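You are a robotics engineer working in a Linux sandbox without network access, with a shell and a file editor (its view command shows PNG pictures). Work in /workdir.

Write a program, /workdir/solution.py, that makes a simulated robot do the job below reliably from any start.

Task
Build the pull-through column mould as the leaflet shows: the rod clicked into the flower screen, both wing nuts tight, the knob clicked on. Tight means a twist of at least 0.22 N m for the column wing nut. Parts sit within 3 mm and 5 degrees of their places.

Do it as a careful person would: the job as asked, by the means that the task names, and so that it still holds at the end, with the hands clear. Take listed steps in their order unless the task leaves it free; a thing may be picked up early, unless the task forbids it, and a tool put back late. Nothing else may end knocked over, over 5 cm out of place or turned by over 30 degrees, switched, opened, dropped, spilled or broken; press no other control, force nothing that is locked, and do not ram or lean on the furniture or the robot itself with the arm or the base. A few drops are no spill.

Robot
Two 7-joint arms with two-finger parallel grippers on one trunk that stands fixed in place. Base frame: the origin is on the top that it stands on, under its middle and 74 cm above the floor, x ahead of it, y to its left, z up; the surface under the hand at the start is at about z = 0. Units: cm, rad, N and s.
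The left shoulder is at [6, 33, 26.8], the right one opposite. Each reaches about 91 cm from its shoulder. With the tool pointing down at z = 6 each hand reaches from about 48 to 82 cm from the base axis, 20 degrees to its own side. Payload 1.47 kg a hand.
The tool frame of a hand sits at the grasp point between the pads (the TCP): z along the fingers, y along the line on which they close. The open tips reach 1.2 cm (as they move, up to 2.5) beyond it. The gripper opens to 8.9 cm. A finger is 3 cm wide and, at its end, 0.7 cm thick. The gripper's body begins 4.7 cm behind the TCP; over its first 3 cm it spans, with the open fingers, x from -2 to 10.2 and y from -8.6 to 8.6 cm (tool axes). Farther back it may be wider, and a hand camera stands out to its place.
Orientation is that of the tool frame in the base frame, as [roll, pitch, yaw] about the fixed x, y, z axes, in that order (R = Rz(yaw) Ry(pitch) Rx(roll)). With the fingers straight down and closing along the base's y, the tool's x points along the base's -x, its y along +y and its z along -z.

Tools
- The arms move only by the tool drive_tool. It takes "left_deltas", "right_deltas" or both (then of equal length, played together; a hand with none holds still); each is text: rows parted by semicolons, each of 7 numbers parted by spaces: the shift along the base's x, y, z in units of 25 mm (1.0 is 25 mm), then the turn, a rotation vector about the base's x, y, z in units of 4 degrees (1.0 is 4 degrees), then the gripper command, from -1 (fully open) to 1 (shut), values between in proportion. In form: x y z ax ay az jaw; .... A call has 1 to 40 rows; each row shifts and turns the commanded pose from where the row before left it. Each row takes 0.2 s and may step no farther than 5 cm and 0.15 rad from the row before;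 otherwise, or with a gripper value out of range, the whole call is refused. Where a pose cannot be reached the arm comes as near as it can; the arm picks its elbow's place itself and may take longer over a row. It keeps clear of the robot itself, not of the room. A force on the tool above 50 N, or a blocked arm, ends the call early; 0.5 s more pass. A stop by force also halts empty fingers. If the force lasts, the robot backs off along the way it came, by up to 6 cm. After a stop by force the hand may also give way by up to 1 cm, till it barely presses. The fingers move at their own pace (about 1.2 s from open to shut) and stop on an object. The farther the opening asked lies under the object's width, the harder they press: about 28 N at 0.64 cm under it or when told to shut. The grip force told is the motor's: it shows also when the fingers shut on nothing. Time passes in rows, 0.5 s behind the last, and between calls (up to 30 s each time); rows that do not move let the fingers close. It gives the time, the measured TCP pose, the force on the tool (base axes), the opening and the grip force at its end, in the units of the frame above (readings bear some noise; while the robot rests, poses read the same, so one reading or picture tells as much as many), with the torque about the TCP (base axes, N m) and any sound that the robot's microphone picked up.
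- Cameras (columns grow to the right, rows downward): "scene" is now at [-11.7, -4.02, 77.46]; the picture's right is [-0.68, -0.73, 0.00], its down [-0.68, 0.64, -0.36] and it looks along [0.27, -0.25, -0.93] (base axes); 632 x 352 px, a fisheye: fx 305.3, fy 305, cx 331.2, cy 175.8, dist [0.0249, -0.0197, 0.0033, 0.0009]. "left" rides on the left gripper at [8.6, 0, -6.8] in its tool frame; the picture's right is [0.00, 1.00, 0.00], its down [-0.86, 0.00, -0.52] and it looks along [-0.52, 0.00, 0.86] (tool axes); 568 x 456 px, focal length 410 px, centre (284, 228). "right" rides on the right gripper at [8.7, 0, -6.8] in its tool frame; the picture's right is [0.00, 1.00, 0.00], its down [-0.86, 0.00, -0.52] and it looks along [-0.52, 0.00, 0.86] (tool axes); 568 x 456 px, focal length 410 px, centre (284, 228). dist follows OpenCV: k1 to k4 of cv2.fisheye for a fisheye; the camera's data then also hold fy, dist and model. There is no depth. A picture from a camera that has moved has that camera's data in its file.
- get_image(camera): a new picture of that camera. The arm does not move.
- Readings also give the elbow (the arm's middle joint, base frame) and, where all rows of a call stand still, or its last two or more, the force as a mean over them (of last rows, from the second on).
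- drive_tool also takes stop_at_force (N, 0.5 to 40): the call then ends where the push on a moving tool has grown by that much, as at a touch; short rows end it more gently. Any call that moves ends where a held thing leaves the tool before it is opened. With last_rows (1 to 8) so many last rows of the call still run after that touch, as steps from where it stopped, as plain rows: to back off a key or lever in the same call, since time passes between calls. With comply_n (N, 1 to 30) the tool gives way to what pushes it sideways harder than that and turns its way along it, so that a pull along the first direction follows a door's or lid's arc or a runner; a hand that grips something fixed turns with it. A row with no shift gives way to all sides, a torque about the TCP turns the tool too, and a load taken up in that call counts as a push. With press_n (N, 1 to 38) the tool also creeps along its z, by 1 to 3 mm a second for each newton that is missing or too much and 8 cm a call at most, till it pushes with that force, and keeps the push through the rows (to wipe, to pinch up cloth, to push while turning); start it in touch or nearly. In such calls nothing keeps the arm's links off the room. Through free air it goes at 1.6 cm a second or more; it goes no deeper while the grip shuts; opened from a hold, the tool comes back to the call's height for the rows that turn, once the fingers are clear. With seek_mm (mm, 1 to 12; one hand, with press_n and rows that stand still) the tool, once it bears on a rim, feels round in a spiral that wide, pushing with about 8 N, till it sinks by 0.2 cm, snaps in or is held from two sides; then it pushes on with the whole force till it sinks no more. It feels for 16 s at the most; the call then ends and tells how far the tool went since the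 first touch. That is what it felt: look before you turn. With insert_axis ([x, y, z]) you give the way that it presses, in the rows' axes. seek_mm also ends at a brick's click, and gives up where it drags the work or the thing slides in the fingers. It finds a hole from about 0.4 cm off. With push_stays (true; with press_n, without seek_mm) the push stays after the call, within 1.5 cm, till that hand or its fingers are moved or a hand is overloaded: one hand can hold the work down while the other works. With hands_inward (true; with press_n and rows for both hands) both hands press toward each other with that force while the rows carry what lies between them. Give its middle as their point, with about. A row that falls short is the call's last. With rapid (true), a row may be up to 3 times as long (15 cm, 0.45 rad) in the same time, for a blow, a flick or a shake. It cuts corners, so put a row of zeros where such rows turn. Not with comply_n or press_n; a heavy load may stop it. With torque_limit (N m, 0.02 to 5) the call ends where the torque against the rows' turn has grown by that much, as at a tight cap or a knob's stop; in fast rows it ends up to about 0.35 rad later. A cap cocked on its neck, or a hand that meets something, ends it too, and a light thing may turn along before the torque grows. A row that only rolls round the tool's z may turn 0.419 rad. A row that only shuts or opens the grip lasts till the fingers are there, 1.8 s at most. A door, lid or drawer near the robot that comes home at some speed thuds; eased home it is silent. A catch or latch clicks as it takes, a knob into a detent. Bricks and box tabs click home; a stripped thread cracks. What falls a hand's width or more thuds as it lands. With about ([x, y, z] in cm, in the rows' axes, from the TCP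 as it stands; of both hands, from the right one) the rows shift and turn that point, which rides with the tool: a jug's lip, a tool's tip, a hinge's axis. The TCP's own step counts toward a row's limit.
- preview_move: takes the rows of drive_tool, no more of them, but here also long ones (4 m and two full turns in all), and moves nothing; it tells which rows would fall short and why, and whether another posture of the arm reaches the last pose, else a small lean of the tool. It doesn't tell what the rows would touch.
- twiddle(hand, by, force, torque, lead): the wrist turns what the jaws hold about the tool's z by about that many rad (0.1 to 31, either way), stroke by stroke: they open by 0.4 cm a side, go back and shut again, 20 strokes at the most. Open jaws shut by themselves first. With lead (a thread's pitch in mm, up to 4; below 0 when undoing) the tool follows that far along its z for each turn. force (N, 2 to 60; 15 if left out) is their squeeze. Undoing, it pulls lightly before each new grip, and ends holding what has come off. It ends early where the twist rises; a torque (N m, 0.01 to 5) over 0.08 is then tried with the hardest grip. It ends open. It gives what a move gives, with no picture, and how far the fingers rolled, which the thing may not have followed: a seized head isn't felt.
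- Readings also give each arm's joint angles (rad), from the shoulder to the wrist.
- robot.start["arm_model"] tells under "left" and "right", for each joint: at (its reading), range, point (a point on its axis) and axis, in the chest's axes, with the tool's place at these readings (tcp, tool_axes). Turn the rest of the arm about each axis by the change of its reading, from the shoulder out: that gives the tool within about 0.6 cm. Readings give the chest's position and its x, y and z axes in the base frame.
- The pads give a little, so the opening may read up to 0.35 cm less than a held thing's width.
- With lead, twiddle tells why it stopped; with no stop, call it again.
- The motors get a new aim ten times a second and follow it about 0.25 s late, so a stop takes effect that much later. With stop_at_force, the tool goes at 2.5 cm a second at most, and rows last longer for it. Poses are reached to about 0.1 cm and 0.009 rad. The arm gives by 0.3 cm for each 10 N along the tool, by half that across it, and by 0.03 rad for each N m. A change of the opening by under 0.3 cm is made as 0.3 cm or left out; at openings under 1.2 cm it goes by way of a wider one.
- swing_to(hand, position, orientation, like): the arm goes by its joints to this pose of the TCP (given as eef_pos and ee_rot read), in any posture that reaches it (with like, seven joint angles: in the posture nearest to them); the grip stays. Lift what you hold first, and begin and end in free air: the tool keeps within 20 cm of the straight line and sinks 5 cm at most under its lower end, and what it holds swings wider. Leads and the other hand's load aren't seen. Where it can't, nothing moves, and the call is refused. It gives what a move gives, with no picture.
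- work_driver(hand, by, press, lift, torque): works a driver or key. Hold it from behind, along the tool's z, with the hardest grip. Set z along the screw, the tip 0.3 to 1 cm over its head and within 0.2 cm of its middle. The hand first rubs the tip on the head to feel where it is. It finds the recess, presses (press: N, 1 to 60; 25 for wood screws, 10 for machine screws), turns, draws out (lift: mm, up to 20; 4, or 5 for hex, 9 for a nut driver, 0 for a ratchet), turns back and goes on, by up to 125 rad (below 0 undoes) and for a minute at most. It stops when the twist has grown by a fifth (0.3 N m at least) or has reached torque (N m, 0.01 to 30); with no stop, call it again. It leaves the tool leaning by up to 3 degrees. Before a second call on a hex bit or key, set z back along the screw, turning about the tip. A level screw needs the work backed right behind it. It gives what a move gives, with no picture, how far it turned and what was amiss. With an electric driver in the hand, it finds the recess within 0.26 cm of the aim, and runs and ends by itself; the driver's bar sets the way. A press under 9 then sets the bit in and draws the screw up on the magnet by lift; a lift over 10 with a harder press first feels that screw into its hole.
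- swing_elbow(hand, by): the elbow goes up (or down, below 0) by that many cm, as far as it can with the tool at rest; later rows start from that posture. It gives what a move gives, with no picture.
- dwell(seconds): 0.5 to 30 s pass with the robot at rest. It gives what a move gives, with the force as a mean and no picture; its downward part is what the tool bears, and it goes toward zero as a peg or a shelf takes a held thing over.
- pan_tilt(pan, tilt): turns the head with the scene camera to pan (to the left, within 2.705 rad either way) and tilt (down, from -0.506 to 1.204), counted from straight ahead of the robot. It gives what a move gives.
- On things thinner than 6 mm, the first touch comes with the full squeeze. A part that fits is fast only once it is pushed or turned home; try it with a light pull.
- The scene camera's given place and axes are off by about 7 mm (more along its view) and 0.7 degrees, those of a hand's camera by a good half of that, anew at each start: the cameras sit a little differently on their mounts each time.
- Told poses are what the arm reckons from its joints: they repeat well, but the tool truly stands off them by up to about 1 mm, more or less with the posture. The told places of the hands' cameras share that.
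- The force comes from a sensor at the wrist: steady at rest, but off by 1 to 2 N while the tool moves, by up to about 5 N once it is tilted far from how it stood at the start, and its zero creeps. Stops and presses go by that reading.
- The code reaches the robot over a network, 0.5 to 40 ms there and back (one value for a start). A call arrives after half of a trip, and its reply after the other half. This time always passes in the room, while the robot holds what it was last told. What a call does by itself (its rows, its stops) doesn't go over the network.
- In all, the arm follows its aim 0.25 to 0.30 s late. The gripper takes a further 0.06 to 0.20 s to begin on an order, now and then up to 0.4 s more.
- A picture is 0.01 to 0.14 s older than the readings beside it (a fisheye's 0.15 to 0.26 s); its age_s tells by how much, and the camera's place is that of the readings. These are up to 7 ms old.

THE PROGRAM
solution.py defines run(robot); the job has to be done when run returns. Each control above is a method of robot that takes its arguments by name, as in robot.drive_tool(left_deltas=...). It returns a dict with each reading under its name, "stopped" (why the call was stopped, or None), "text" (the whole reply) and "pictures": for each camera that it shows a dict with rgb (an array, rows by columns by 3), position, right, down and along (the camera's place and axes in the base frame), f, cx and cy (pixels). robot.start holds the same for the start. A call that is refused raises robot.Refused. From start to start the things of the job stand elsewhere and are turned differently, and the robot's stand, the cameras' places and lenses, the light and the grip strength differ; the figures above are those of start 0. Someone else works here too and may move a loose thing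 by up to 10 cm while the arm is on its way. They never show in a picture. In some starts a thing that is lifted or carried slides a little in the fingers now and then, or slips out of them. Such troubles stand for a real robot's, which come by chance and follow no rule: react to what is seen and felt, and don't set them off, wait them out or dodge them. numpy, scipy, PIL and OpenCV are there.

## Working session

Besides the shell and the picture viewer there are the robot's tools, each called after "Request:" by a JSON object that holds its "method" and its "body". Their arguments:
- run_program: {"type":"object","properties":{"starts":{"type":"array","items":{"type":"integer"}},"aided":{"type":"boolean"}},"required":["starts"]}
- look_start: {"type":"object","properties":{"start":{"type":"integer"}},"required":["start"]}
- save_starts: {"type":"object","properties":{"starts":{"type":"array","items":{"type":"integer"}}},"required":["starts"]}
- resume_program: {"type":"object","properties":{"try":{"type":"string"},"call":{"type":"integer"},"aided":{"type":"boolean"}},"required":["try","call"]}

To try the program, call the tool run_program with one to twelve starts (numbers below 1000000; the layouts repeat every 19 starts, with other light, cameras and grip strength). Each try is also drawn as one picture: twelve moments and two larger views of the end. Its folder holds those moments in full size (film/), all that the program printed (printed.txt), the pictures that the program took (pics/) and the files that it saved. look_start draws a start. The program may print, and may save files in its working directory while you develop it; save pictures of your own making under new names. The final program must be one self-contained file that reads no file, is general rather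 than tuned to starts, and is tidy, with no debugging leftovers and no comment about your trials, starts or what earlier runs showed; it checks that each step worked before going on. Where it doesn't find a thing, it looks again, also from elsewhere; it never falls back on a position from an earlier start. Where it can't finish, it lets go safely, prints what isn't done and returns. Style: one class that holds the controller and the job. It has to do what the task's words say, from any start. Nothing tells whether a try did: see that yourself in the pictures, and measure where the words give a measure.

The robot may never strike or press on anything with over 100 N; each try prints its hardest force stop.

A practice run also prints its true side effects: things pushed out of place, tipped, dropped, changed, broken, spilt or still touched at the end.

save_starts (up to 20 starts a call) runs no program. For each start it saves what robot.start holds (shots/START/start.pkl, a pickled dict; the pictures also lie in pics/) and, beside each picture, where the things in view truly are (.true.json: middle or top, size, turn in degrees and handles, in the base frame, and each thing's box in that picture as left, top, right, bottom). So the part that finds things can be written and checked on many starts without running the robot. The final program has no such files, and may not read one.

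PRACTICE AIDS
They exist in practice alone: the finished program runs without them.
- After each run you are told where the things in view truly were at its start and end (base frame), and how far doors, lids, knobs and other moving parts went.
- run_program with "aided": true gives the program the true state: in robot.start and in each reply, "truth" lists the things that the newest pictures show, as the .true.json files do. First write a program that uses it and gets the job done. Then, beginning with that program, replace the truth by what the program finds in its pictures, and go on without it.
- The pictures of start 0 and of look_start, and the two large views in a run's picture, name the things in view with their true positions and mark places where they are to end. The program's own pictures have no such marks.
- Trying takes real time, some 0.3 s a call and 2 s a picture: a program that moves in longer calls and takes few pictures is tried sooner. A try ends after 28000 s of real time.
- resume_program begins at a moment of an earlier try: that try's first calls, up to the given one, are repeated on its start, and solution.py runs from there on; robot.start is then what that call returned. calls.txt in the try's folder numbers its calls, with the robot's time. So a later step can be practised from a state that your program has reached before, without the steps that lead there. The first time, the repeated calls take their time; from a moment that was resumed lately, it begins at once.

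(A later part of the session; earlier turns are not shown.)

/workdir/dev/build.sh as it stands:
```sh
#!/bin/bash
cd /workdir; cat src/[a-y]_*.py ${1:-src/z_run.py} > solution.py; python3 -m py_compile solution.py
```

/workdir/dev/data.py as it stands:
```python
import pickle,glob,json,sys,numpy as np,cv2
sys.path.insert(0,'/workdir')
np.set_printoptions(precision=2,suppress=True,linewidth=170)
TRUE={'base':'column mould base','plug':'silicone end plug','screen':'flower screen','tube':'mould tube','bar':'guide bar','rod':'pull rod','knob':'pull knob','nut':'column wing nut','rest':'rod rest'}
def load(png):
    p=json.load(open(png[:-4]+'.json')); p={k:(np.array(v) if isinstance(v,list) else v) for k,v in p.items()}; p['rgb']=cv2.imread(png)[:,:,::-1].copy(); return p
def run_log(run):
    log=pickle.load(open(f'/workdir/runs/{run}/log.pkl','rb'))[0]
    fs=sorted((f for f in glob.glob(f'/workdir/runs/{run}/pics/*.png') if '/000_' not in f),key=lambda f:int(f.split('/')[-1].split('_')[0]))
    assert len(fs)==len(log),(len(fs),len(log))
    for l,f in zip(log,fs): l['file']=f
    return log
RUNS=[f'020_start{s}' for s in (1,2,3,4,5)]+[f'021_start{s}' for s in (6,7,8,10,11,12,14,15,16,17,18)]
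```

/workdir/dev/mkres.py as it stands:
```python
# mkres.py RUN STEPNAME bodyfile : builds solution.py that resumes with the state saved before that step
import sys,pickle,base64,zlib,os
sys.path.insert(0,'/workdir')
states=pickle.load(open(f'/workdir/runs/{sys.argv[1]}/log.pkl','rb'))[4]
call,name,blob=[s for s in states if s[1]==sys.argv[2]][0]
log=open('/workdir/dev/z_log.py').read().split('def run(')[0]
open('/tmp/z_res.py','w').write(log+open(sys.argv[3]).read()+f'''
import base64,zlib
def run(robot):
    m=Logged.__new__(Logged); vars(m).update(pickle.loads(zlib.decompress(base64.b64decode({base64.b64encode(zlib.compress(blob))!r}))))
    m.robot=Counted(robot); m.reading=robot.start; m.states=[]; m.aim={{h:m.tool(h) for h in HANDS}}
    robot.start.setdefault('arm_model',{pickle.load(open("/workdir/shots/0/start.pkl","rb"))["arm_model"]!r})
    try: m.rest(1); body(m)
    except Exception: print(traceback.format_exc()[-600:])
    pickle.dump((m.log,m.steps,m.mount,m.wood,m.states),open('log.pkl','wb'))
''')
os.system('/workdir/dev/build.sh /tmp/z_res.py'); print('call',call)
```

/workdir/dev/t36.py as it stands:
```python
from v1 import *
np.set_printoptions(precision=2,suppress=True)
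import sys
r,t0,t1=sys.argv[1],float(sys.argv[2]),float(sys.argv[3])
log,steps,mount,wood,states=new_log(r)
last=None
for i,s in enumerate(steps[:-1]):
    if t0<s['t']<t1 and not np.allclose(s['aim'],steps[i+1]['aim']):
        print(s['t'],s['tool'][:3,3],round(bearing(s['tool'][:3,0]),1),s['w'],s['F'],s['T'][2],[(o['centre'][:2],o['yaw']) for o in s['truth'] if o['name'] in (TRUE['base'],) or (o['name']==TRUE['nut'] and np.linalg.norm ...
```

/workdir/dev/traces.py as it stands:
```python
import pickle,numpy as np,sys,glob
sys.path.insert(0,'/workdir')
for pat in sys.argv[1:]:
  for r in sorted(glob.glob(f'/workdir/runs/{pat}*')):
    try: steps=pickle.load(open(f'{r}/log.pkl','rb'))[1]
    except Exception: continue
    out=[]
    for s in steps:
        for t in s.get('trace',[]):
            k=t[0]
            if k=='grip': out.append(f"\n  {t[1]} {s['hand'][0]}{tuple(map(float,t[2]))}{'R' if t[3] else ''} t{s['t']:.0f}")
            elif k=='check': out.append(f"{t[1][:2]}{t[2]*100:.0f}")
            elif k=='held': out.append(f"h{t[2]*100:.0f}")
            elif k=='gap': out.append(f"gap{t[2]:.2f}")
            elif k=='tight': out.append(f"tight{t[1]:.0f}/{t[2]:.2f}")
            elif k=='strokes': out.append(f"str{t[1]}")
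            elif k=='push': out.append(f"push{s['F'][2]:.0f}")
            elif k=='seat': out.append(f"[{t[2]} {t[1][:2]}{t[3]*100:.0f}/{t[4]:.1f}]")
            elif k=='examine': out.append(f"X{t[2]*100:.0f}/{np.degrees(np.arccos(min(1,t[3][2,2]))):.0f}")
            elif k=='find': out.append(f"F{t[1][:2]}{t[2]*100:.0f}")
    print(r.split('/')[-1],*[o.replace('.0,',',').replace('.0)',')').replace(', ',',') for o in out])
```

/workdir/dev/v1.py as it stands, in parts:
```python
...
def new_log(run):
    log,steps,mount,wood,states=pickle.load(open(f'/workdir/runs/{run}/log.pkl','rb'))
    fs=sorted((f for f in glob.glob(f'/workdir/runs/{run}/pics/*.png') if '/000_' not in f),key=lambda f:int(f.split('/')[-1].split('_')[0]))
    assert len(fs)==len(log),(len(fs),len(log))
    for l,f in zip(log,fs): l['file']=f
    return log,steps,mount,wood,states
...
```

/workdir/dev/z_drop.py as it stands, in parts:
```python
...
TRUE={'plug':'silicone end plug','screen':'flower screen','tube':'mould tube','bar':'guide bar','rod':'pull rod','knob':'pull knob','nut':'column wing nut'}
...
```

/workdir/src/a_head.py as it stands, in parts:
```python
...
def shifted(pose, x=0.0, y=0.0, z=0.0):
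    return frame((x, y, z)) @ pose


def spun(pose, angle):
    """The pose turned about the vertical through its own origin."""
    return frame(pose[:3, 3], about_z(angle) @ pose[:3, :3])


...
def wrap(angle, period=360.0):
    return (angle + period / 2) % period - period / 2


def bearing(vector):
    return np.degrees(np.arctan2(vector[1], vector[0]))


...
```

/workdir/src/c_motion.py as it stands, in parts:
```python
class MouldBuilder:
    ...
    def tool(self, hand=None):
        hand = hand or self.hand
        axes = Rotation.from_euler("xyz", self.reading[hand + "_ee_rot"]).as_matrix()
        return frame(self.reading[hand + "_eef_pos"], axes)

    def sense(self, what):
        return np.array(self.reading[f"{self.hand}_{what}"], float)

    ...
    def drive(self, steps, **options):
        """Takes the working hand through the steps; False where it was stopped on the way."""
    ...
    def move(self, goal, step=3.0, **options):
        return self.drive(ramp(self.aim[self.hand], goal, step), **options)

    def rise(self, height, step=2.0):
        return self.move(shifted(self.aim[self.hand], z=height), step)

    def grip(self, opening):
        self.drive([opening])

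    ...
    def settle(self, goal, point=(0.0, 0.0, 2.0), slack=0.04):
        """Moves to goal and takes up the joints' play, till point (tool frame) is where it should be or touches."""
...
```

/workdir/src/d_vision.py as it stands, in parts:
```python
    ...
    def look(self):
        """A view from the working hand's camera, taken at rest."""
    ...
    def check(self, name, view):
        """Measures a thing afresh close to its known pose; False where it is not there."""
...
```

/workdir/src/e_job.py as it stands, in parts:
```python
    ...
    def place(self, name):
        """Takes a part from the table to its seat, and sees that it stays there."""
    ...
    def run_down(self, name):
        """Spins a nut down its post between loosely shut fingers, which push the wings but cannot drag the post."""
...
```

View /workdir/dev/m.png

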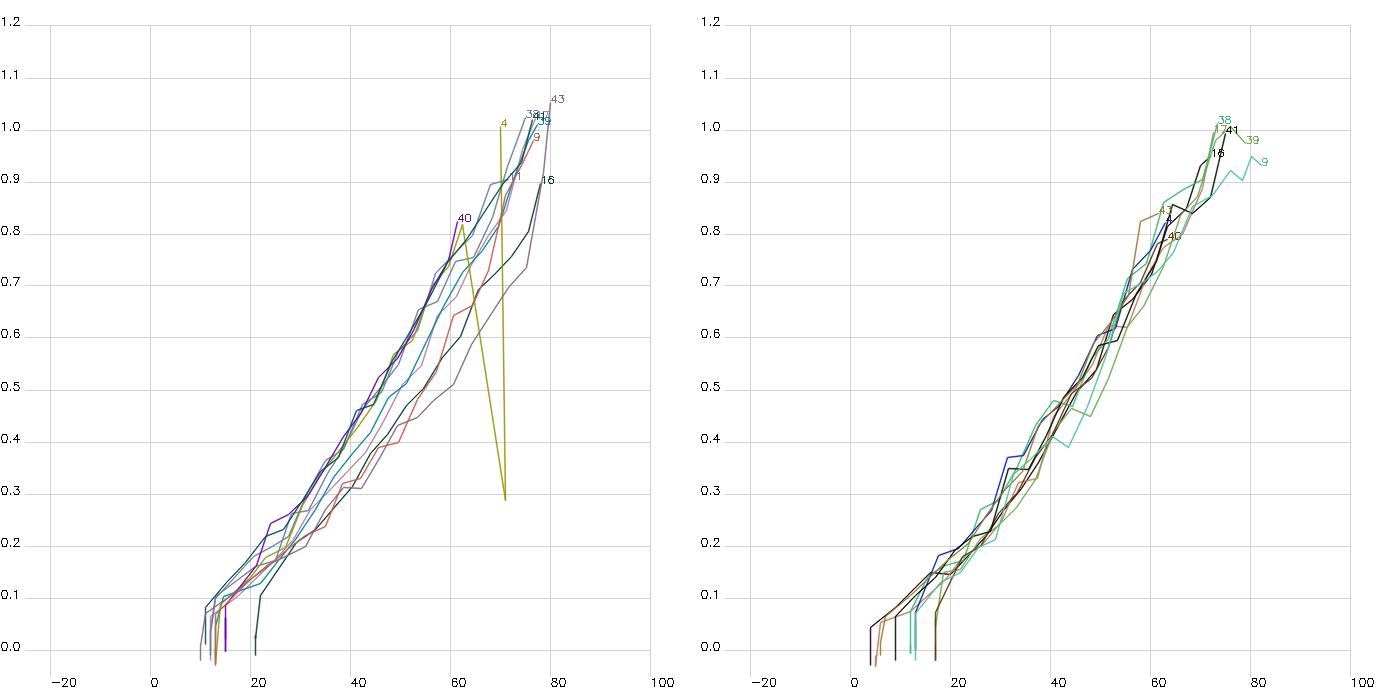

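```bash
cd /workdir/dev && python3 t36.py 037_start11 405 570 | sed 's/array//g; s/  */ /g' | cut -c1-170
```

```text
406.9 [36.32 -7.27 18.3 ] 130.5 2.15 [0.3, 0.2, 0.0] 0.01 [([30.4, -7.0], 177.0), ([36.4, -7.2], 159.0)]
409.9 [36.22 -7.2 18.26] -24.2 2.15 [0.4, -0.3, 0.1] 0.0 [([30.4, -7.0], 177.0), ([36.4, -7.2], 0.0)]
416.5 [36.35 -7.23 18.35] 3.0 4.75 [0.4, 0.3, 0.2] 0.0 [([30.4, -7.0], 177.0), ([36.4, -7.2], 0.0)]
417.3 [36.32 -7.25 18.18] 3.0 4.75 [0.2, 0.3, 0.1] 0.0 [([30.4, -7.0], 177.0), ([36.4, -7.2], 0.0)]
422.6 [36.32 -7.24 18.18] 3.0 1.6 [0.1, 0.5, 0.1] 0.0 [([30.4, -7.0], 177.0), ([36.4, -7.2], 0.0)]
426.5 [36.35 -7.23 18.18] -5.3 1.6 [0.6, -0.1, 2.3] 0.02 [([30.4, -7.0], 177.0), ([36.4, -7.2], 0.0)]
430.3 [36.36 -7.23 18.16] -13.2 1.55 [0.1, 0.0, 2.9] 0.0 [([30.4, -7.0], 177.0), ([36.4, -7.2], 0.0)]
434.2 [36.37 -7.22 18.15] -21.1 1.55 [-0.1, -0.9, 3.5] 0.07 [([30.4, -7.0], 177.0), ([36.4, -7.2], -1.0)]
438.0 [36.39 -7.21 18.16] -29.0 1.55 [-1.1, -1.1, 5.3] 0.1 [([30.4, -7.0], 177.0), ([36.4, -7.2], -9.0)]
441.6 [36.38 -7.22 18.16] -32.9 1.55 [-0.8, 0.5, 6.3] 0.11 [([30.4, -7.0], 177.0), ([36.4, -7.2], -12.0)]
445.3 [36.38 -7.22 18.16] -36.6 1.55 [-1.0, -0.5, 6.8] 0.12 [([30.4, -7.0], 177.0), ([36.4, -7.2], -16.0)]
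448.9 [36.38 -7.22 18.15] -40.7 1.6 [-2.0, -1.1, 8.6] 0.23 [([30.4, -7.0], 177.0), ([36.4, -7.2], -20.0)]
452.5 [36.38 -7.22 18.14] -44.6 1.6 [0.2, -1.9, 8.3] 0.27 [([30.4, -7.0], 177.0), ([36.4, -7.2], -23.0)]
456.2 [36.38 -7.21 18.13] -48.5 1.6 [-1.6, -3.1, 12.0] 0.31 [([30.4, -7.0], 177.0), ([36.4, -7.2], -27.0)]
459.9 [36.39 -7.23 18.07] -52.6 1.6 [0.1, -0.5, 10.7] 0.35 [([30.4, -7.0], 177.0), ([36.4, -7.2], -31.0)]
463.6 [36.41 -7.23 18.06] -56.5 1.6 [-0.3, -1.9, 12.7] 0.38 [([30.4, -7.0], 177.0), ([36.4, -7.2], -35.0)]
467.5 [36.4 -7.23 18.03] -60.3 1.65 [-1.3, -2.4, 14.8] 0.48 [([30.4, -7.0], 177.0), ([36.4, -7.2], -38.0)]
471.1 [36.44 -7.23 18.01] -64.1 1.65 [-2.2, -2.5, 16.6] 0.49 [([30.4, -7.0], 177.0), ([36.4, -7.2], -42.0)]
474.8 [36.43 -7.23 17.98] -68.3 1.65 [-3.3, -3.5, 18.6] 0.61 [([30.4, -6.9], 177.0), ([36.4, -7.2], -46.0)]
478.4 [36.4 -7.23 17.96] -72.0 1.65 [-1.4, -1.1, 15.5] 0.69 [([30.4, -6.9], 177.0), ([36.4, -7.3], -49.0)]
482.1 [36.41 -7.23 17.93] -75.9 1.68 [-2.2, -1.6, 17.1] 0.71 [([30.4, -6.9], 177.0), ([36.4, -7.3], -53.0)]
485.7 [36.39 -7.23 17.91] -79.9 1.68 [-2.2, -1.4, 17.4] 0.74 [([30.4, -6.9], 177.0), ([36.4, -7.3], -57.0)]
489.3 [36.4 -7.24 17.89] -83.7 1.68 [-1.0, 0.9, 16.9] 0.77 [([30.4, -6.9], 177.0), ([36.4, -7.3], -60.0)]
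492.1 [36.4 -7.51 17.94] -77.6 4.75 [-0.1, -0.3, 0.1] 0.01 [([30.5, -7.0], 176.0), ([36.5, -7.4], -61.0)]
498.4 [36.42 -7.54 18.28] 129.6 4.75 [-0.1, -0.4, 0.0] 0.02 [([30.5, -7.0], 176.0), ([36.5, -7.4], -61.0)]
499.1 [36.41 -7.53 18.19] 129.5 4.75 [0.3, 0.1, -0.1] 0.01 [([30.5, -7.0], 176.0), ([36.5, -7.4], -61.0)]
504.5 [36.46 -7.5 18.21] 129.5 1.55 [1.6, 0.8, 0.4] 0.02 [([30.5, -7.1], 176.0), ([36.5, -7.5], -61.0)]
508.4 [36.45 -7.49 18.21] 121.8 1.6 [-0.1, -0.5, 2.6] 0.08 [([30.5, -7.1], 176.0), ([36.5, -7.5], -61.0)]
512.2 [36.45 -7.48 18.18] 113.5 1.6 [-0.9, -1.5, 5.1] 0.04 [([30.5, -7.1], 176.0), ([36.5, -7.5], -61.0)]
516.0 [36.45 -7.47 18.13] 105.4 1.55 [-0.8, -0.9, 3.4] -0.01 [([30.5, -7.1], 176.0), ([36.5, -7.5], -61.0)]
519.9 [36.45 -7.51 18.13] 97.9 1.55 [2.9, -0.7, 2.7] 0.21 [([30.5, -7.1], 176.0), ([36.5, -7.5], -62.0)]
523.5 [36.46 -7.48 18.11] 94.7 1.65 [0.1, -2.6, 7.3] 0.61 [([30.5, -7.1], 176.0), ([36.5, -7.5], -63.0)]
527.2 [36.37 -7.52 18.07] 90.7 1.68 [-2.6, -2.7, 12.8] 0.71 [([30.4, -6.8], 173.0), ([36.4, -7.5], -66.0)]
530.8 [36.3 -7.49 17.97] 86.4 1.65 [-6.8, -2.4, 14.7] 0.49 [([30.4, -6.4], 169.0), ([36.3, -7.5], -71.0)]
534.4 [36.24 -7.49 17.94] 82.7 1.65 [-6.8, -2.4, 15.5] 0.52 [([30.4, -6.1], 166.0), ([36.2, -7.5], -75.0)]
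538.1 [36.12 -7.43 17.87] 78.3 1.65 [-7.4, -2.0, 15.3] 0.46 [([30.4, -5.6], 163.0), ([36.1, -7.4], -79.0)]
541.7 [36.09 -7.42 17.81] 74.6 1.65 [-7.2, -0.2, 15.8] 0.54 [([30.4, -5.4], 160.0), ([36.1, -7.4], -83.0)]
545.3 [36.06 -7.44 17.76] 70.6 1.65 [-6.7, -0.7, 15.4] 0.58 [([30.5, -5.1], 157.0), ([36.0, -7.4], -87.0)]
549.0 [36. -7.41 17.66] 66.7 1.65 [-6.4, -0.2, 15.8] 0.56 [([30.6, -4.8], 154.0), ([36.0, -7.4], -91.0)]
552.6 [35.93 -7.37 17.57] 62.6 1.65 [-5.7, 1.9, 15.0] 0.52 [([30.7, -4.4], 151.0), ([35.9, -7.4], -95.0)]
556.2 [35.93 -7.43 17.57] 59.1 1.68 [-3.9, 0.2, 17.1] 0.9 [([30.8, -4.3], 149.0), ([35.9, -7.4], -97.0)]
559.9 [35.84 -7.39 17.57] 54.9 1.68 [-5.8, -0.6, 18.2] 0.75 [([31.0, -3.9], 145.0), ([35.9, -7.4], -102.0)]
563.5 [35.76 -7.39 17.55] 51.2 1.68 [-6.0, -1.6, 19.8] 0.85 [([31.1, -3.7], 142.0), ([35.8, -7.4], -105.0)]
567.1 [35.68 -7.41 17.56] 46.9 1.68 [-6.4, -0.5, 17.7] 0.72 [([31.3, -3.4], 138.0), ([35.7, -7.4], -110.0)]
```

```bash
cd /workdir && cat > /tmp/b6.py <<'EOF'
def nut(m):
    o=min((o for o in m.reading['truth'] if 'nut' in o['name']),key=lambda o:np.linalg.norm(o['centre'][:2]-m.tool()[:2,3])); return o
def base(m): return [o['yaw'] for o in m.reading['truth'] if 'mould base' in o['name']][0]
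def turn(m,steps,press,y0):
    for st in steps:
        felt,aim=m.sense('force'),m.aim[m.hand]
        sink=np.clip(0.025*(felt[2]-press),-0.3,0.1)
        m.drive([shifted(spun(aim,-st),*np.clip(0.01*felt[:2],-.06,.06),sink)]*3)
        print(round(wrap(y0-nut(m)['yaw']+base(m))),m.sense('ft_torque').round(2),m.sense('force').round(0),base(m),m.tool()[2,3].round(2),m.sense('width'),m.sounds)
        if m.sense('width')>2.05: break
def body(m):
    m.place('first nut'); y0=nut(m)['yaw']-base(m); middle=m.run_down('first nut')
    m.sounds=''; m.grip(4.8)
    pose=spun(middle,wrap(nut(m)['yaw']-bearing(middle[:3,0])-50,180)+50); m.move(pose)
    m.settle(shifted(pose,z=-0.55)); m.grip(0.0)
    turn(m,[0,0,8,8,8]+[4]*22,30,y0)
EOF
python3 dev/mkres.py 037_start40 "first nut" /tmp/b6.py
```

```text
call 218
```

Request:
{"method": "resume_program", "body": {"try": "037_start40", "call": 218, "aided": true}}

```text
start 40: the program ran to its end; ended at 411 s after 94 calls; force stops 0; side effects: cm bar is still touched; cm nut0 is still touched; picture: runs/038_start40/film.png
truly, at the start (base frame, cm): column mould base middle [32.0, -8.8, 8.5], turned 126.0 degrees; silicone end plug middle [39.8, 21.3, 1.0], turned 64.0 degrees; flower screen middle [32.3, 5.3, 1.1], turned -157.0 degrees; mould tube middle [30.5, 16.0, 6.0], turned 14.0 degrees; guide bar middle [15.6, -24.4, 0.6], turned -175.0 degrees; pull rod middle [45.2, -3.9, 9.0], turned -100.0 degrees; pull knob middle [36.1, -22.7, 1.4], turned -157.0 degrees; column wing nut middle [46.9, -13.2, 1.0], turned 148.0 degrees; rod rest middle [45.2, -3.9, 1.8], turned -100.0 degrees; column mould leaflet middle [64.5, -12.1, 13.3], turned -92.0 degrees; letter i block middle [29.8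, 26.5, 1.2], turned -90.0 degrees; letter k block middle [23.3, 26.5, 1.2], turned 90.0 degrees; letter e block middle [29.8, 32.0, 1.2], turned -90.0 degrees
truly, at the end (base frame, cm): column mould base middle [32.0, -8.8, 8.5], turned 125.0 degrees; silicone end plug middle [32.0, -8.8, 2.4], turned -20.0 degrees; flower screen middle [32.0, -8.8, 4.2], turned -122.0 degrees; mould tube middle [32.0, -8.8, 7.8], turned 80.0 degrees; guide bar middle [32.0, -8.8, 14.4], turned -55.0 degrees; pull rod middle [32.0, -8.8, 12.3], turned -95.0 degrees; pull knob middle [36.1, -22.7, 1.4], turned -157.0 degrees; column wing nut middle [28.5, -3.9, 16.0], turned 12.0 degrees; column wing nut middle [14.7, -6.0, 1.0], turned -23.0 degrees; rod rest middle [45.1, -3.9, 1.8], turned -100.0 degrees; letter i block middle [29.8, 26.5, 1.2], turned -90.0 degrees; letter k block middle [23.3, 26.5, 1.2], turned 90.0 degrees; column mould leaflet middle [64.5, -12.1, 13.3], turned -92.0 degrees; letter e block middle [29.8, 32.0, 1.2], turned -90.0 degrees; letter o block middle [23.3, 32.0, 1.2], turned -90.0 degrees; kaolin dose jar middle [36.3, 71.5, 2.8], turned -90.0 degrees
12 [-0.1  -0.01  0.02] [-3. -1.  5.] 126.0 17.73 1.58 
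12 [-0.17 -0.02  0.01] [-3. -3. 10.] 126.0 17.72 1.58 
12 [-0.11 -0.02 -0.03] [-2. -2. 11.] 126.0 17.56 1.58 
12 [-0.24  0.03  0.25] [-2. -2. 16.] 126.0 17.5 1.55 
13 [-0.38 -0.02  0.49] [-1. -6. 22.] 125.0 17.5 1.65 
17 [-0.46  0.09  0.55] [-2. -4. 25.] 125.0 17.5 1.65 
20 [-0.51  0.04  0.63] [-4. -6. 29.] 125.0 17.5 1.65 
24 [-0.56  0.11  0.68] [-3. -4. 28.] 125.0 17.5 1.65 
27 [-0.56  0.06  0.79] [-1. -3. 27.] 125.0 17.5 1.68 
30 [-0.38  0.01  0.71] [-2. -4. 29.] 125.0 17.5 1.72 
33 [-0.44  0.14  0.89] [-0. -2. 28.] 125.0 17.5 1.82 
35 [-0.37  0.03  0.85] [-1. -3. 31.] 125.0 17.51 1.88 
37 [-0.42  0.01  0.87] [ 1. -2. 28.] 125.0 17.5 2.01 
38 [-0.49  0.03  0.91] [ 1. -3. 30.] 125.0 17.5 2.11
```

```bash
cd /workdir && cat > /tmp/b6.py <<'EOF'
def nut(m):
    o=min((o for o in m.reading['truth'] if 'nut' in o['name']),key=lambda o:np.linalg.norm(o['centre'][:2]-m.tool()[:2,3])); return o
def base(m): return [o['yaw'] for o in m.reading['truth'] if 'mould base' in o['name']][0]
def turn(m,steps,press,y0):
    for st in steps:
        felt,aim=m.sense('force'),m.aim[m.hand]
        sink=np.clip(0.025*(felt[2]-press),-0.2 if m.tool()[2,3]>17.75 else 0,0.1)
        m.drive([shifted(spun(aim,-st),*np.clip(0.01*felt[:2],-.06,.06),sink)])
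        print(st,round(wrap(y0-nut(m)['yaw']+base(m))),m.sense('ft_torque').round(2),m.sense('force').round(0),base(m),m.tool()[2,3].round(2),m.sense('width'),m.sense('gripper_force'),m.sounds)
        if m.sense('width')>2.05: break
def body(m):
    m.place('first nut'); y0=nut(m)['yaw']-base(m); middle=m.run_down('first nut')
    m.sounds=''; m.grip(4.8)
    pose=spun(middle,wrap(nut(m)['yaw']-bearing(middle[:3,0])-50,180)+50); m.move(pose)
    m.settle(shifted(pose,z=-0.1)); m.grip(0.0)
    turn(m,[8]*9+[4]*6,16,y0)
    for k in range(3):
        m.move(spun(m.aim[m.hand],20)); m.grip(0.0)
        turn(m,[8,8,8],16,y0)
EOF
python3 dev/mkres.py 037_start40 "first nut" /tmp/b6.py
```

```text
call 218
```

Request:
{"method": "resume_program", "body": {"try": "037_start40", "call": 218, "aided": true}}

```text
start 40: the program ran to its end; ended at 417 s after 106 calls; force stops 0; side effects: cm bar is still touched; cm nut0 is still touched; picture: runs/039_start40/film.png
truly, at the start (base frame, cm): column mould base middle [32.0, -8.8, 8.5], turned 126.0 degrees; silicone end plug middle [39.8, 21.3, 1.0], turned 64.0 degrees; flower screen middle [32.3, 5.3, 1.1], turned -157.0 degrees; mould tube middle [30.5, 16.0, 6.0], turned 14.0 degrees; guide bar middle [15.6, -24.4, 0.6], turned -175.0 degrees; pull rod middle [45.2, -3.9, 9.0], turned -100.0 degrees; pull knob middle [36.1, -22.7, 1.4], turned -157.0 degrees; column wing nut middle [46.9, -13.2, 1.0], turned 148.0 degrees; rod rest middle [45.2, -3.9, 1.8], turned -100.0 degrees; column mould leaflet middle [64.5, -12.1, 13.3], turned -92.0 degrees; letter i block middle [29.8, 26.5, 1.2], turned -90.0 degrees; letter k block middle [23.3, 26.5, 1.2], turned 90.0 degrees; letter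 e block middle [29.8, 32.0, 1.2], turned -90.0 degrees
truly, at the end (base frame, cm): column mould base middle [31.2, -9.6, 8.5], turned 113.0 degrees; silicone end plug middle [31.2, -9.6, 2.4], turned -32.0 degrees; flower screen middle [31.1, -9.6, 4.2], turned -133.0 degrees; mould tube middle [31.2, -9.6, 7.8], turned 68.0 degrees; guide bar middle [31.2, -9.6, 14.4], turned -67.0 degrees; pull rod middle [31.1, -9.6, 12.3], turned -107.0 degrees; pull knob middle [36.1, -22.7, 1.4], turned -157.0 degrees; column wing nut middle [28.8, -4.1, 16.0], turned -32.0 degrees; column wing nut middle [14.7, -6.0, 1.0], turned -23.0 degrees; rod rest middle [45.1, -3.9, 1.8], turned -100.0 degrees; letter i block middle [29.8, 26.5, 1.2], turned -90.0 degrees; letter k block middle [23.3, 26.5, 1.2], turned 90.0 degrees; column mould leaflet middle [64.5, -12.1, 13.3], turned -92.0 degrees; letter e block middle [29.8, 32.0, 1.2], turned -90.0 degrees; letter o block middle [23.3, 32.0, 1.2], turned -90.0 degrees; holder arm middle [35.3, 83.3, 0.7], turned 180.0 degrees
8 14 [-0.09 -0.04  0.05] [-1. -1.  4.] 126.0 18.13 1.55 21.7 
8 14 [-0.07 -0.03  0.12] [-0. -0.  6.] 126.0 18.1 1.55 21.5 
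8 18 [-0.18 -0.12  0.27] [-2. -2.  9.] 126.0 18.08 1.58 21.9 
8 25 [-0.17 -0.16  0.35] [-3. -3. 13.] 126.0 18.08 1.58 21.6 
8 32 [-0.22 -0.13  0.48] [-3. -4. 13.] 126.0 18.08 1.65 21.3 
8 39 [-0.27 -0.17  0.57] [-2. -4. 14.] 126.0 18.07 1.65 21.7 
8 46 [-0.26 -0.09  0.71] [-1. -2. 14.] 126.0 18.06 1.68 21.5 
8 53 [-0.3  -0.01  0.75] [-2. -3. 16.] 126.0 18.04 1.75 22.6 
8 60 [-0.24 -0.08  0.93] [-1. -3. 16.] 126.0 18.03 1.82 21.9 
4 61 [-0.2  -0.03  0.71] [ 1. -2. 12.] 126.0 17.86 2.05 22.2 
4 60 [-0.2  -0.05  0.7 ] [ 2. -3. 12.] 125.0 17.76 2.15 21.9 
8 60 [-0.19 -0.19  0.34] [1. 1. 7.] 125.0 17.57 1.58 21.7 
8 63 [-0.17 -0.02  0.82] [2. 1. 7.] 125.0 17.56 1.82 21.7 
8 66 [-0.24 -0.27  0.84] [ 2. -0.  8.] 121.0 17.54 1.85 21.3 
8 66 [-0.15 -0.09  0.1 ] [ 1. -1.  6.] 121.0 17.52 1.55 22.2 
8 66 [-0.25 -0.11  0.54] [ 2. -1.  6.] 121.0 17.51 1.65 21.7 
8 70 [-0.25 -0.17  0.61] [4. 1. 4.] 117.0 17.52 1.68 21.9 
8 69 [-0.16 -0.11  0.07] [-1. -1.  7.] 117.0 17.5 1.55 22.4 
8 69 [-0.16 -0.16  0.2 ] [ 1. -1.  6.] 117.0 17.49 1.55 21.5 
8 69 [-0.25 -0.13  0.72] [ 2. -1.  6.] 113.0 17.51 1.68 22.3
```

```bash
cd /workdir/dev && cat > t48.py <<'EOF'
from v1 import *
np.set_printoptions(precision=2,suppress=True,linewidth=200)
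for r in sys.argv[1:]:
    log,steps,mount,wood,states=new_log(r)
    e=[i for i,s in enumerate(steps) for t in s.get('trace',[]) if t[0]=='tight'][0]
    b=[i for i,s in enumerate(steps) for t in s.get('trace',[]) if t[0]=='strokes'][0]
    xy=steps[e]['tool'][:2,3]
    def yaw(s):
        n=[o for o in s['truth'] if o['name']==TRUE['nut'] and np.linalg.norm(o['centre'][:2]-xy)<2][0]; B=[o for o in s['truth'] if o['name']==TRUE['base']][0]
        return n['yaw']-B['yaw']
    g=[i for i,s in enumerate(steps[:b]) for t in s.get('trace',[]) if t[0]=='gap'][-1]
    y0=yaw(steps[g]); D={}
    for s in steps[b+3:e+1]:
        if s['w']<1.9: D.setdefault(round(bearing(s['aim'][:3,0]),1),[]).append((wrap(y0-yaw(s)),s['T'][2],s['F'][2]))
    print(r,' '.join(f"{np.mean(v,0)[0]:.0f}:{np.mean(v,0)[1]:.2f}±{np.std(v,0)[1]:.2f}({np.mean(v,0)[2]:.0f})" for v in D.values()))
EOF
python3 t48.py 028_start17 028_start51 037_start43 037_start16; cat /workdir/runs/034_start53/printed.txt | head -50
```

```text
028_start17 12:0.00±0.00(0) 13:0.01±0.04(0) 13:-0.04±0.02(-0) 15:0.03±0.02(0) 17:0.03±0.02(0) 21:0.07±0.01(0) 27:0.10±0.00(0) 33:0.11±0.00(0) 39:0.14±0.00(0) 44:0.17±0.03(5) 50:0.16±0.00(8) 56:0.23±0.06(11) 62:0.23±0.06(7) 68:0.23±0.04(5) 74:0.24±0.06(11) 80:0.27±0.05(2) 84:0.28±0.04(6) 85:0.59±0.02(5)
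028_start51 16:0.00±0.00(0) 19:0.04±0.04(0) 20:-0.00±0.04(0) 21:-0.03±0.03(0) 21:0.01±0.03(0) 24:0.06±0.03(0) 28:0.11±0.01(0) 33:0.12±0.01(1) 39:0.13±0.01(1) 45:0.22±0.08(5) 50:0.20±0.02(3) 57:0.24±0.04(11) 62:0.20±0.03(5) 68:0.29±0.06(4) 73:0.27±0.05(9) 77:0.21±0.06(3) 78:0.29±0.03(7) 78:0.33±0.02(7) 79:0.46±0.10(6)
037_start43 10:-0.02±0.00(0) 10:0.01±0.01(1) 11:0.07±0.02(3) 16:0.11±0.05(3) 24:0.17±0.05(4) 27:0.18±0.07(5) 31:0.20±0.04(8) 35:0.27±0.05(11) 39:0.31±0.06(10) 42:0.31±0.05(11) 46:0.37±0.07(10) 50:0.43±0.06(9) 54:0.45±0.06(14) 57:0.48±0.06(11) 61:0.51±0.05(14) 64:0.59±0.06(15) 68:0.65±0.06(16) 72:0.70±0.07(17) 75:0.73±0.08(12) 79:0.92±0.03(17) 80:1.05±0.04(17)
037_start16 21:-0.01±0.00(0) 21:0.03±0.01(3) 21:0.02±0.02(5) 22:0.11±0.06(4) 29:0.21±0.08(5) 33:0.23±0.08(6) 37:0.27±0.09(8) 40:0.32±0.09(10) 44:0.38±0.09(11) 48:0.41±0.09(12) 51:0.47±0.10(13) 55:0.50±0.10(14) 58:0.56±0.10(15) 62:0.60±0.10(16) 66:0.69±0.13(17) 69:0.72±0.14(17) 72:0.76±0.08(17) 76:0.80±0.07(16) 78:0.90±0.02(14)
-3 -10:-6 -10:-5 -10:2 -10:0 -10:-6 -10:-6 -11:-18 -14:-14 -17:-14 
2.5 -16:8 -16:4 -16:1 -17:0 -16:5 -16:8 -16:10 -15:15 
-2.5 -16:-8 -16:-6 -15:-4 -15:4 -15:0 -15:-7 -16:-5 -16:-14 -18:-12 
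2.5 -18:10 -18:6 -18:2 -18:-3 -18:6 -18:9 -18:14 -17:12 -15:17 -13:18 -10:22 -8:22 -6:28 -4:27 -1:28 0:48 
-2.5 0:-8 0:-4 0:1 0:0 0:-3 0:-6 0:-8 0:-15 -2:-26 -4:-26 -7:-27 -9:-25 -12:-20 -14:-19 -17:-15 
2.5 -17:10 -17:8 -17:1 -17:3 -17:2 -17:8 -17:11 -16:12 -14:16 -12:22 -10:22 -8:24 -5:28 -3:26 0:27 0:60 
-2.5 0:-6 0:-4 0:-4 0:3 0:-0 0:-6 0:-7 0:-20 -2:-23 -4:-26 -6:-26 -9:-22 -12:-22 -14:-18 -17:-14 
```

```bash
cd /workdir/dev && python3 traces.py 037_start4 | grep "nut" | cut -c1-200 | head -2;  python3 - <<'EOF'
from v1 import *
log,steps,mount,wood,states=new_log('037_start4')
print([(s['t'],t) for s in steps for t in s.get('trace',[]) if t[0]=='tight'])
EOF
```

```text
  first nut r(0,0) t404 fi67 fi75 h74 h56 ba72 h58 ba68 gap0.07 fi68 fi66 str12 tight92/1.10 ba76 
  second nut r(15,0)R t676 se51 se53 gap0.02 se51 
[(655.4, ('tight', 92.0, np.float64(1.1041666666666667))), (927.0, ('tight', 80.0, np.float64(0.8533333333333334)))]
```

```bash
cd /workdir && cat > /tmp/b6.py <<'EOF'
def nut(m):
    o=min((o for o in m.reading['truth'] if 'nut' in o['name']),key=lambda o:np.linalg.norm(o['centre'][:2]-m.tool()[:2,3])); return o
def base(m): return [o['yaw'] for o in m.reading['truth'] if 'mould base' in o['name']][0]
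def turn(m,steps,press,y0):
    out=[]
    for st in steps:
        felt,aim=m.sense('force'),m.aim[m.hand]
        sink=np.clip(0.03*(felt[2]-press),-0.3 if m.tool()[2,3]>17.8 else 0,0.1)
        m.drive([shifted(spun(aim,-st),*np.clip(0.01*felt[:2],-.06,.06),sink)]*2)
        out.append(f"{wrap(y0-nut(m)['yaw']+base(m)):.0f}:{m.sense('ft_torque')[2]:.2f}/{m.sense('force')[2]:.0f}/{m.sense('width'):.2f}")
        if m.sense('width')>1.9: break
    print(*out,base(m),m.tool()[2,3].round(2),m.sounds)
def body(m):
  for name in ('first nut','second nut'):
    m.place(name); y0=nut(m)['yaw']-base(m); middle=m.run_down(name)
    for k in range(4):
        m.sounds=''; m.grip(4.8)
        pose=spun(middle,wrap(nut(m)['yaw']-bearing(middle[:3,0])-50+30*(k>0),180)+50-30*(k>0)); m.move(middle); m.move(pose)
        m.settle(shifted(pose,z=-0.1)); m.grip(0.0)
        turn(m,[7]*8+[4]*8 if not k else [7]*3+[5]*5,15,y0)
        m.move(shifted(spun(m.aim[m.hand],10),z=0.4))
    m.grip(4.8); m.rise(3); m.check('base',m.look())
EOF
python3 dev/mkres.py 037_start40 "first nut" /tmp/b6.py
```

```text
call 218
```

Request:
{"method": "resume_program", "body": {"try": "037_start40", "call": 218, "aided": true}}

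```text
start 40: the program ran to its end; ended at 665 s after 273 calls; force stops 0; side effects: none; picture: runs/040_start40/film.png
truly, at the start (base frame, cm): column mould base middle [32.0, -8.8, 8.5], turned 126.0 degrees; silicone end plug middle [39.8, 21.3, 1.0], turned 64.0 degrees; flower screen middle [32.3, 5.3, 1.1], turned -157.0 degrees; mould tube middle [30.5, 16.0, 6.0], turned 14.0 degrees; guide bar middle [15.6, -24.4, 0.6], turned -175.0 degrees; pull rod middle [45.2, -3.9, 9.0], turned -100.0 degrees; pull knob middle [36.1, -22.7, 1.4], turned -157.0 degrees; column wing nut middle [46.9, -13.2, 1.0], turned 148.0 degrees; rod rest middle [45.2, -3.9, 1.8], turned -100.0 degrees; column mould leaflet middle [64.5, -12.1, 13.3], turned -92.0 degrees; letter i block middle [29.8, 26.5, 1.2], turned -90.0 degrees; letter k block middle [23.3, 26.5, 1.2], turned 90.0 degrees; letter e block middle [29.8, 32.0, 1.2], turned -90.0 degrees
truly, at the end (base frame, cm): column mould base middle [31.9, -8.8, 8.5], turned 125.0 degrees; silicone end plug middle [31.9, -8.8, 2.4], turned -21.0 degrees; flower screen middle [31.9, -8.8, 4.2], turned -122.0 degrees; mould tube middle [31.9, -8.8, 7.8], turned 79.0 degrees; guide bar middle [31.9, -8.8, 14.4], turned -55.0 degrees; pull rod middle [31.9, -8.8, 12.3], turned -96.0 degrees; pull knob middle [36.1, -22.7, 1.4], turned -157.0 degrees; column wing nut middle [28.5, -3.9, 16.0], turned -1.0 degrees; column wing nut middle [35.3, -13.8, 16.0], turned -63.0 degrees; rod rest middle [45.1, -3.9, 1.8], turned -100.0 degrees; column mould leaflet middle [64.5, -12.1, 13.3], turned -92.0 degrees; holder arm middle [35.3, 83.3, 0.7], turned 180.0 degrees; kaolin dose jar middle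 [36.3, 71.5, 2.8], turned -90.0 degrees
9:0.05/6/1.58 9:0.04/11/1.55 10:0.11/10/1.55 16:0.19/12/1.55 23:0.24/13/1.58 29:0.38/16/1.58 35:0.46/13/1.65 41:0.56/16/1.65 45:0.62/14/1.68 49:0.67/15/1.72 52:0.77/14/1.72 56:0.77/14/1.72 59:0.80/15/1.82 61:0.85/14/1.88 63:0.89/14/2.01 126.0 17.9 
63:0.02/7/1.58 63:0.06/10/1.55 64:0.31/11/1.58 64:0.87/13/1.82 64:0.89/11/2.01 124.0 18.0 
65:0.03/5/1.58 65:0.06/10/1.55 65:0.27/12/1.58 65:0.84/13/1.75 65:0.70/10/2.05 125.0 17.92 
65:0.04/5/1.58 65:0.04/11/1.55 66:0.37/11/1.65 66:0.75/13/1.82 66:0.68/12/2.01 125.0 17.88 
18:0.04/6/1.58 18:0.05/10/1.55 19:0.18/11/1.58 25:0.28/13/1.58 31:0.43/15/1.65 37:0.52/14/1.65 44:0.60/14/1.65 50:0.73/14/1.68 53:0.74/13/1.72 56:0.79/14/1.82 59:0.81/13/1.85 61:0.85/15/1.95 125.0 17.85 
62:0.02/6/1.58 62:0.02/9/1.55 62:0.35/11/1.55 62:0.84/13/1.75 64:0.93/12/1.95 125.0 17.96 
64:0.04/6/1.58 64:0.03/10/1.55 64:0.20/9/1.55 65:0.78/13/1.75 65:0.96/11/2.05 125.0 17.91 
65:0.03/7/1.58 65:0.04/10/1.55 65:0.26/10/1.55 66:0.82/11/1.75 66:0.91/12/2.01 125.0 17.93
```

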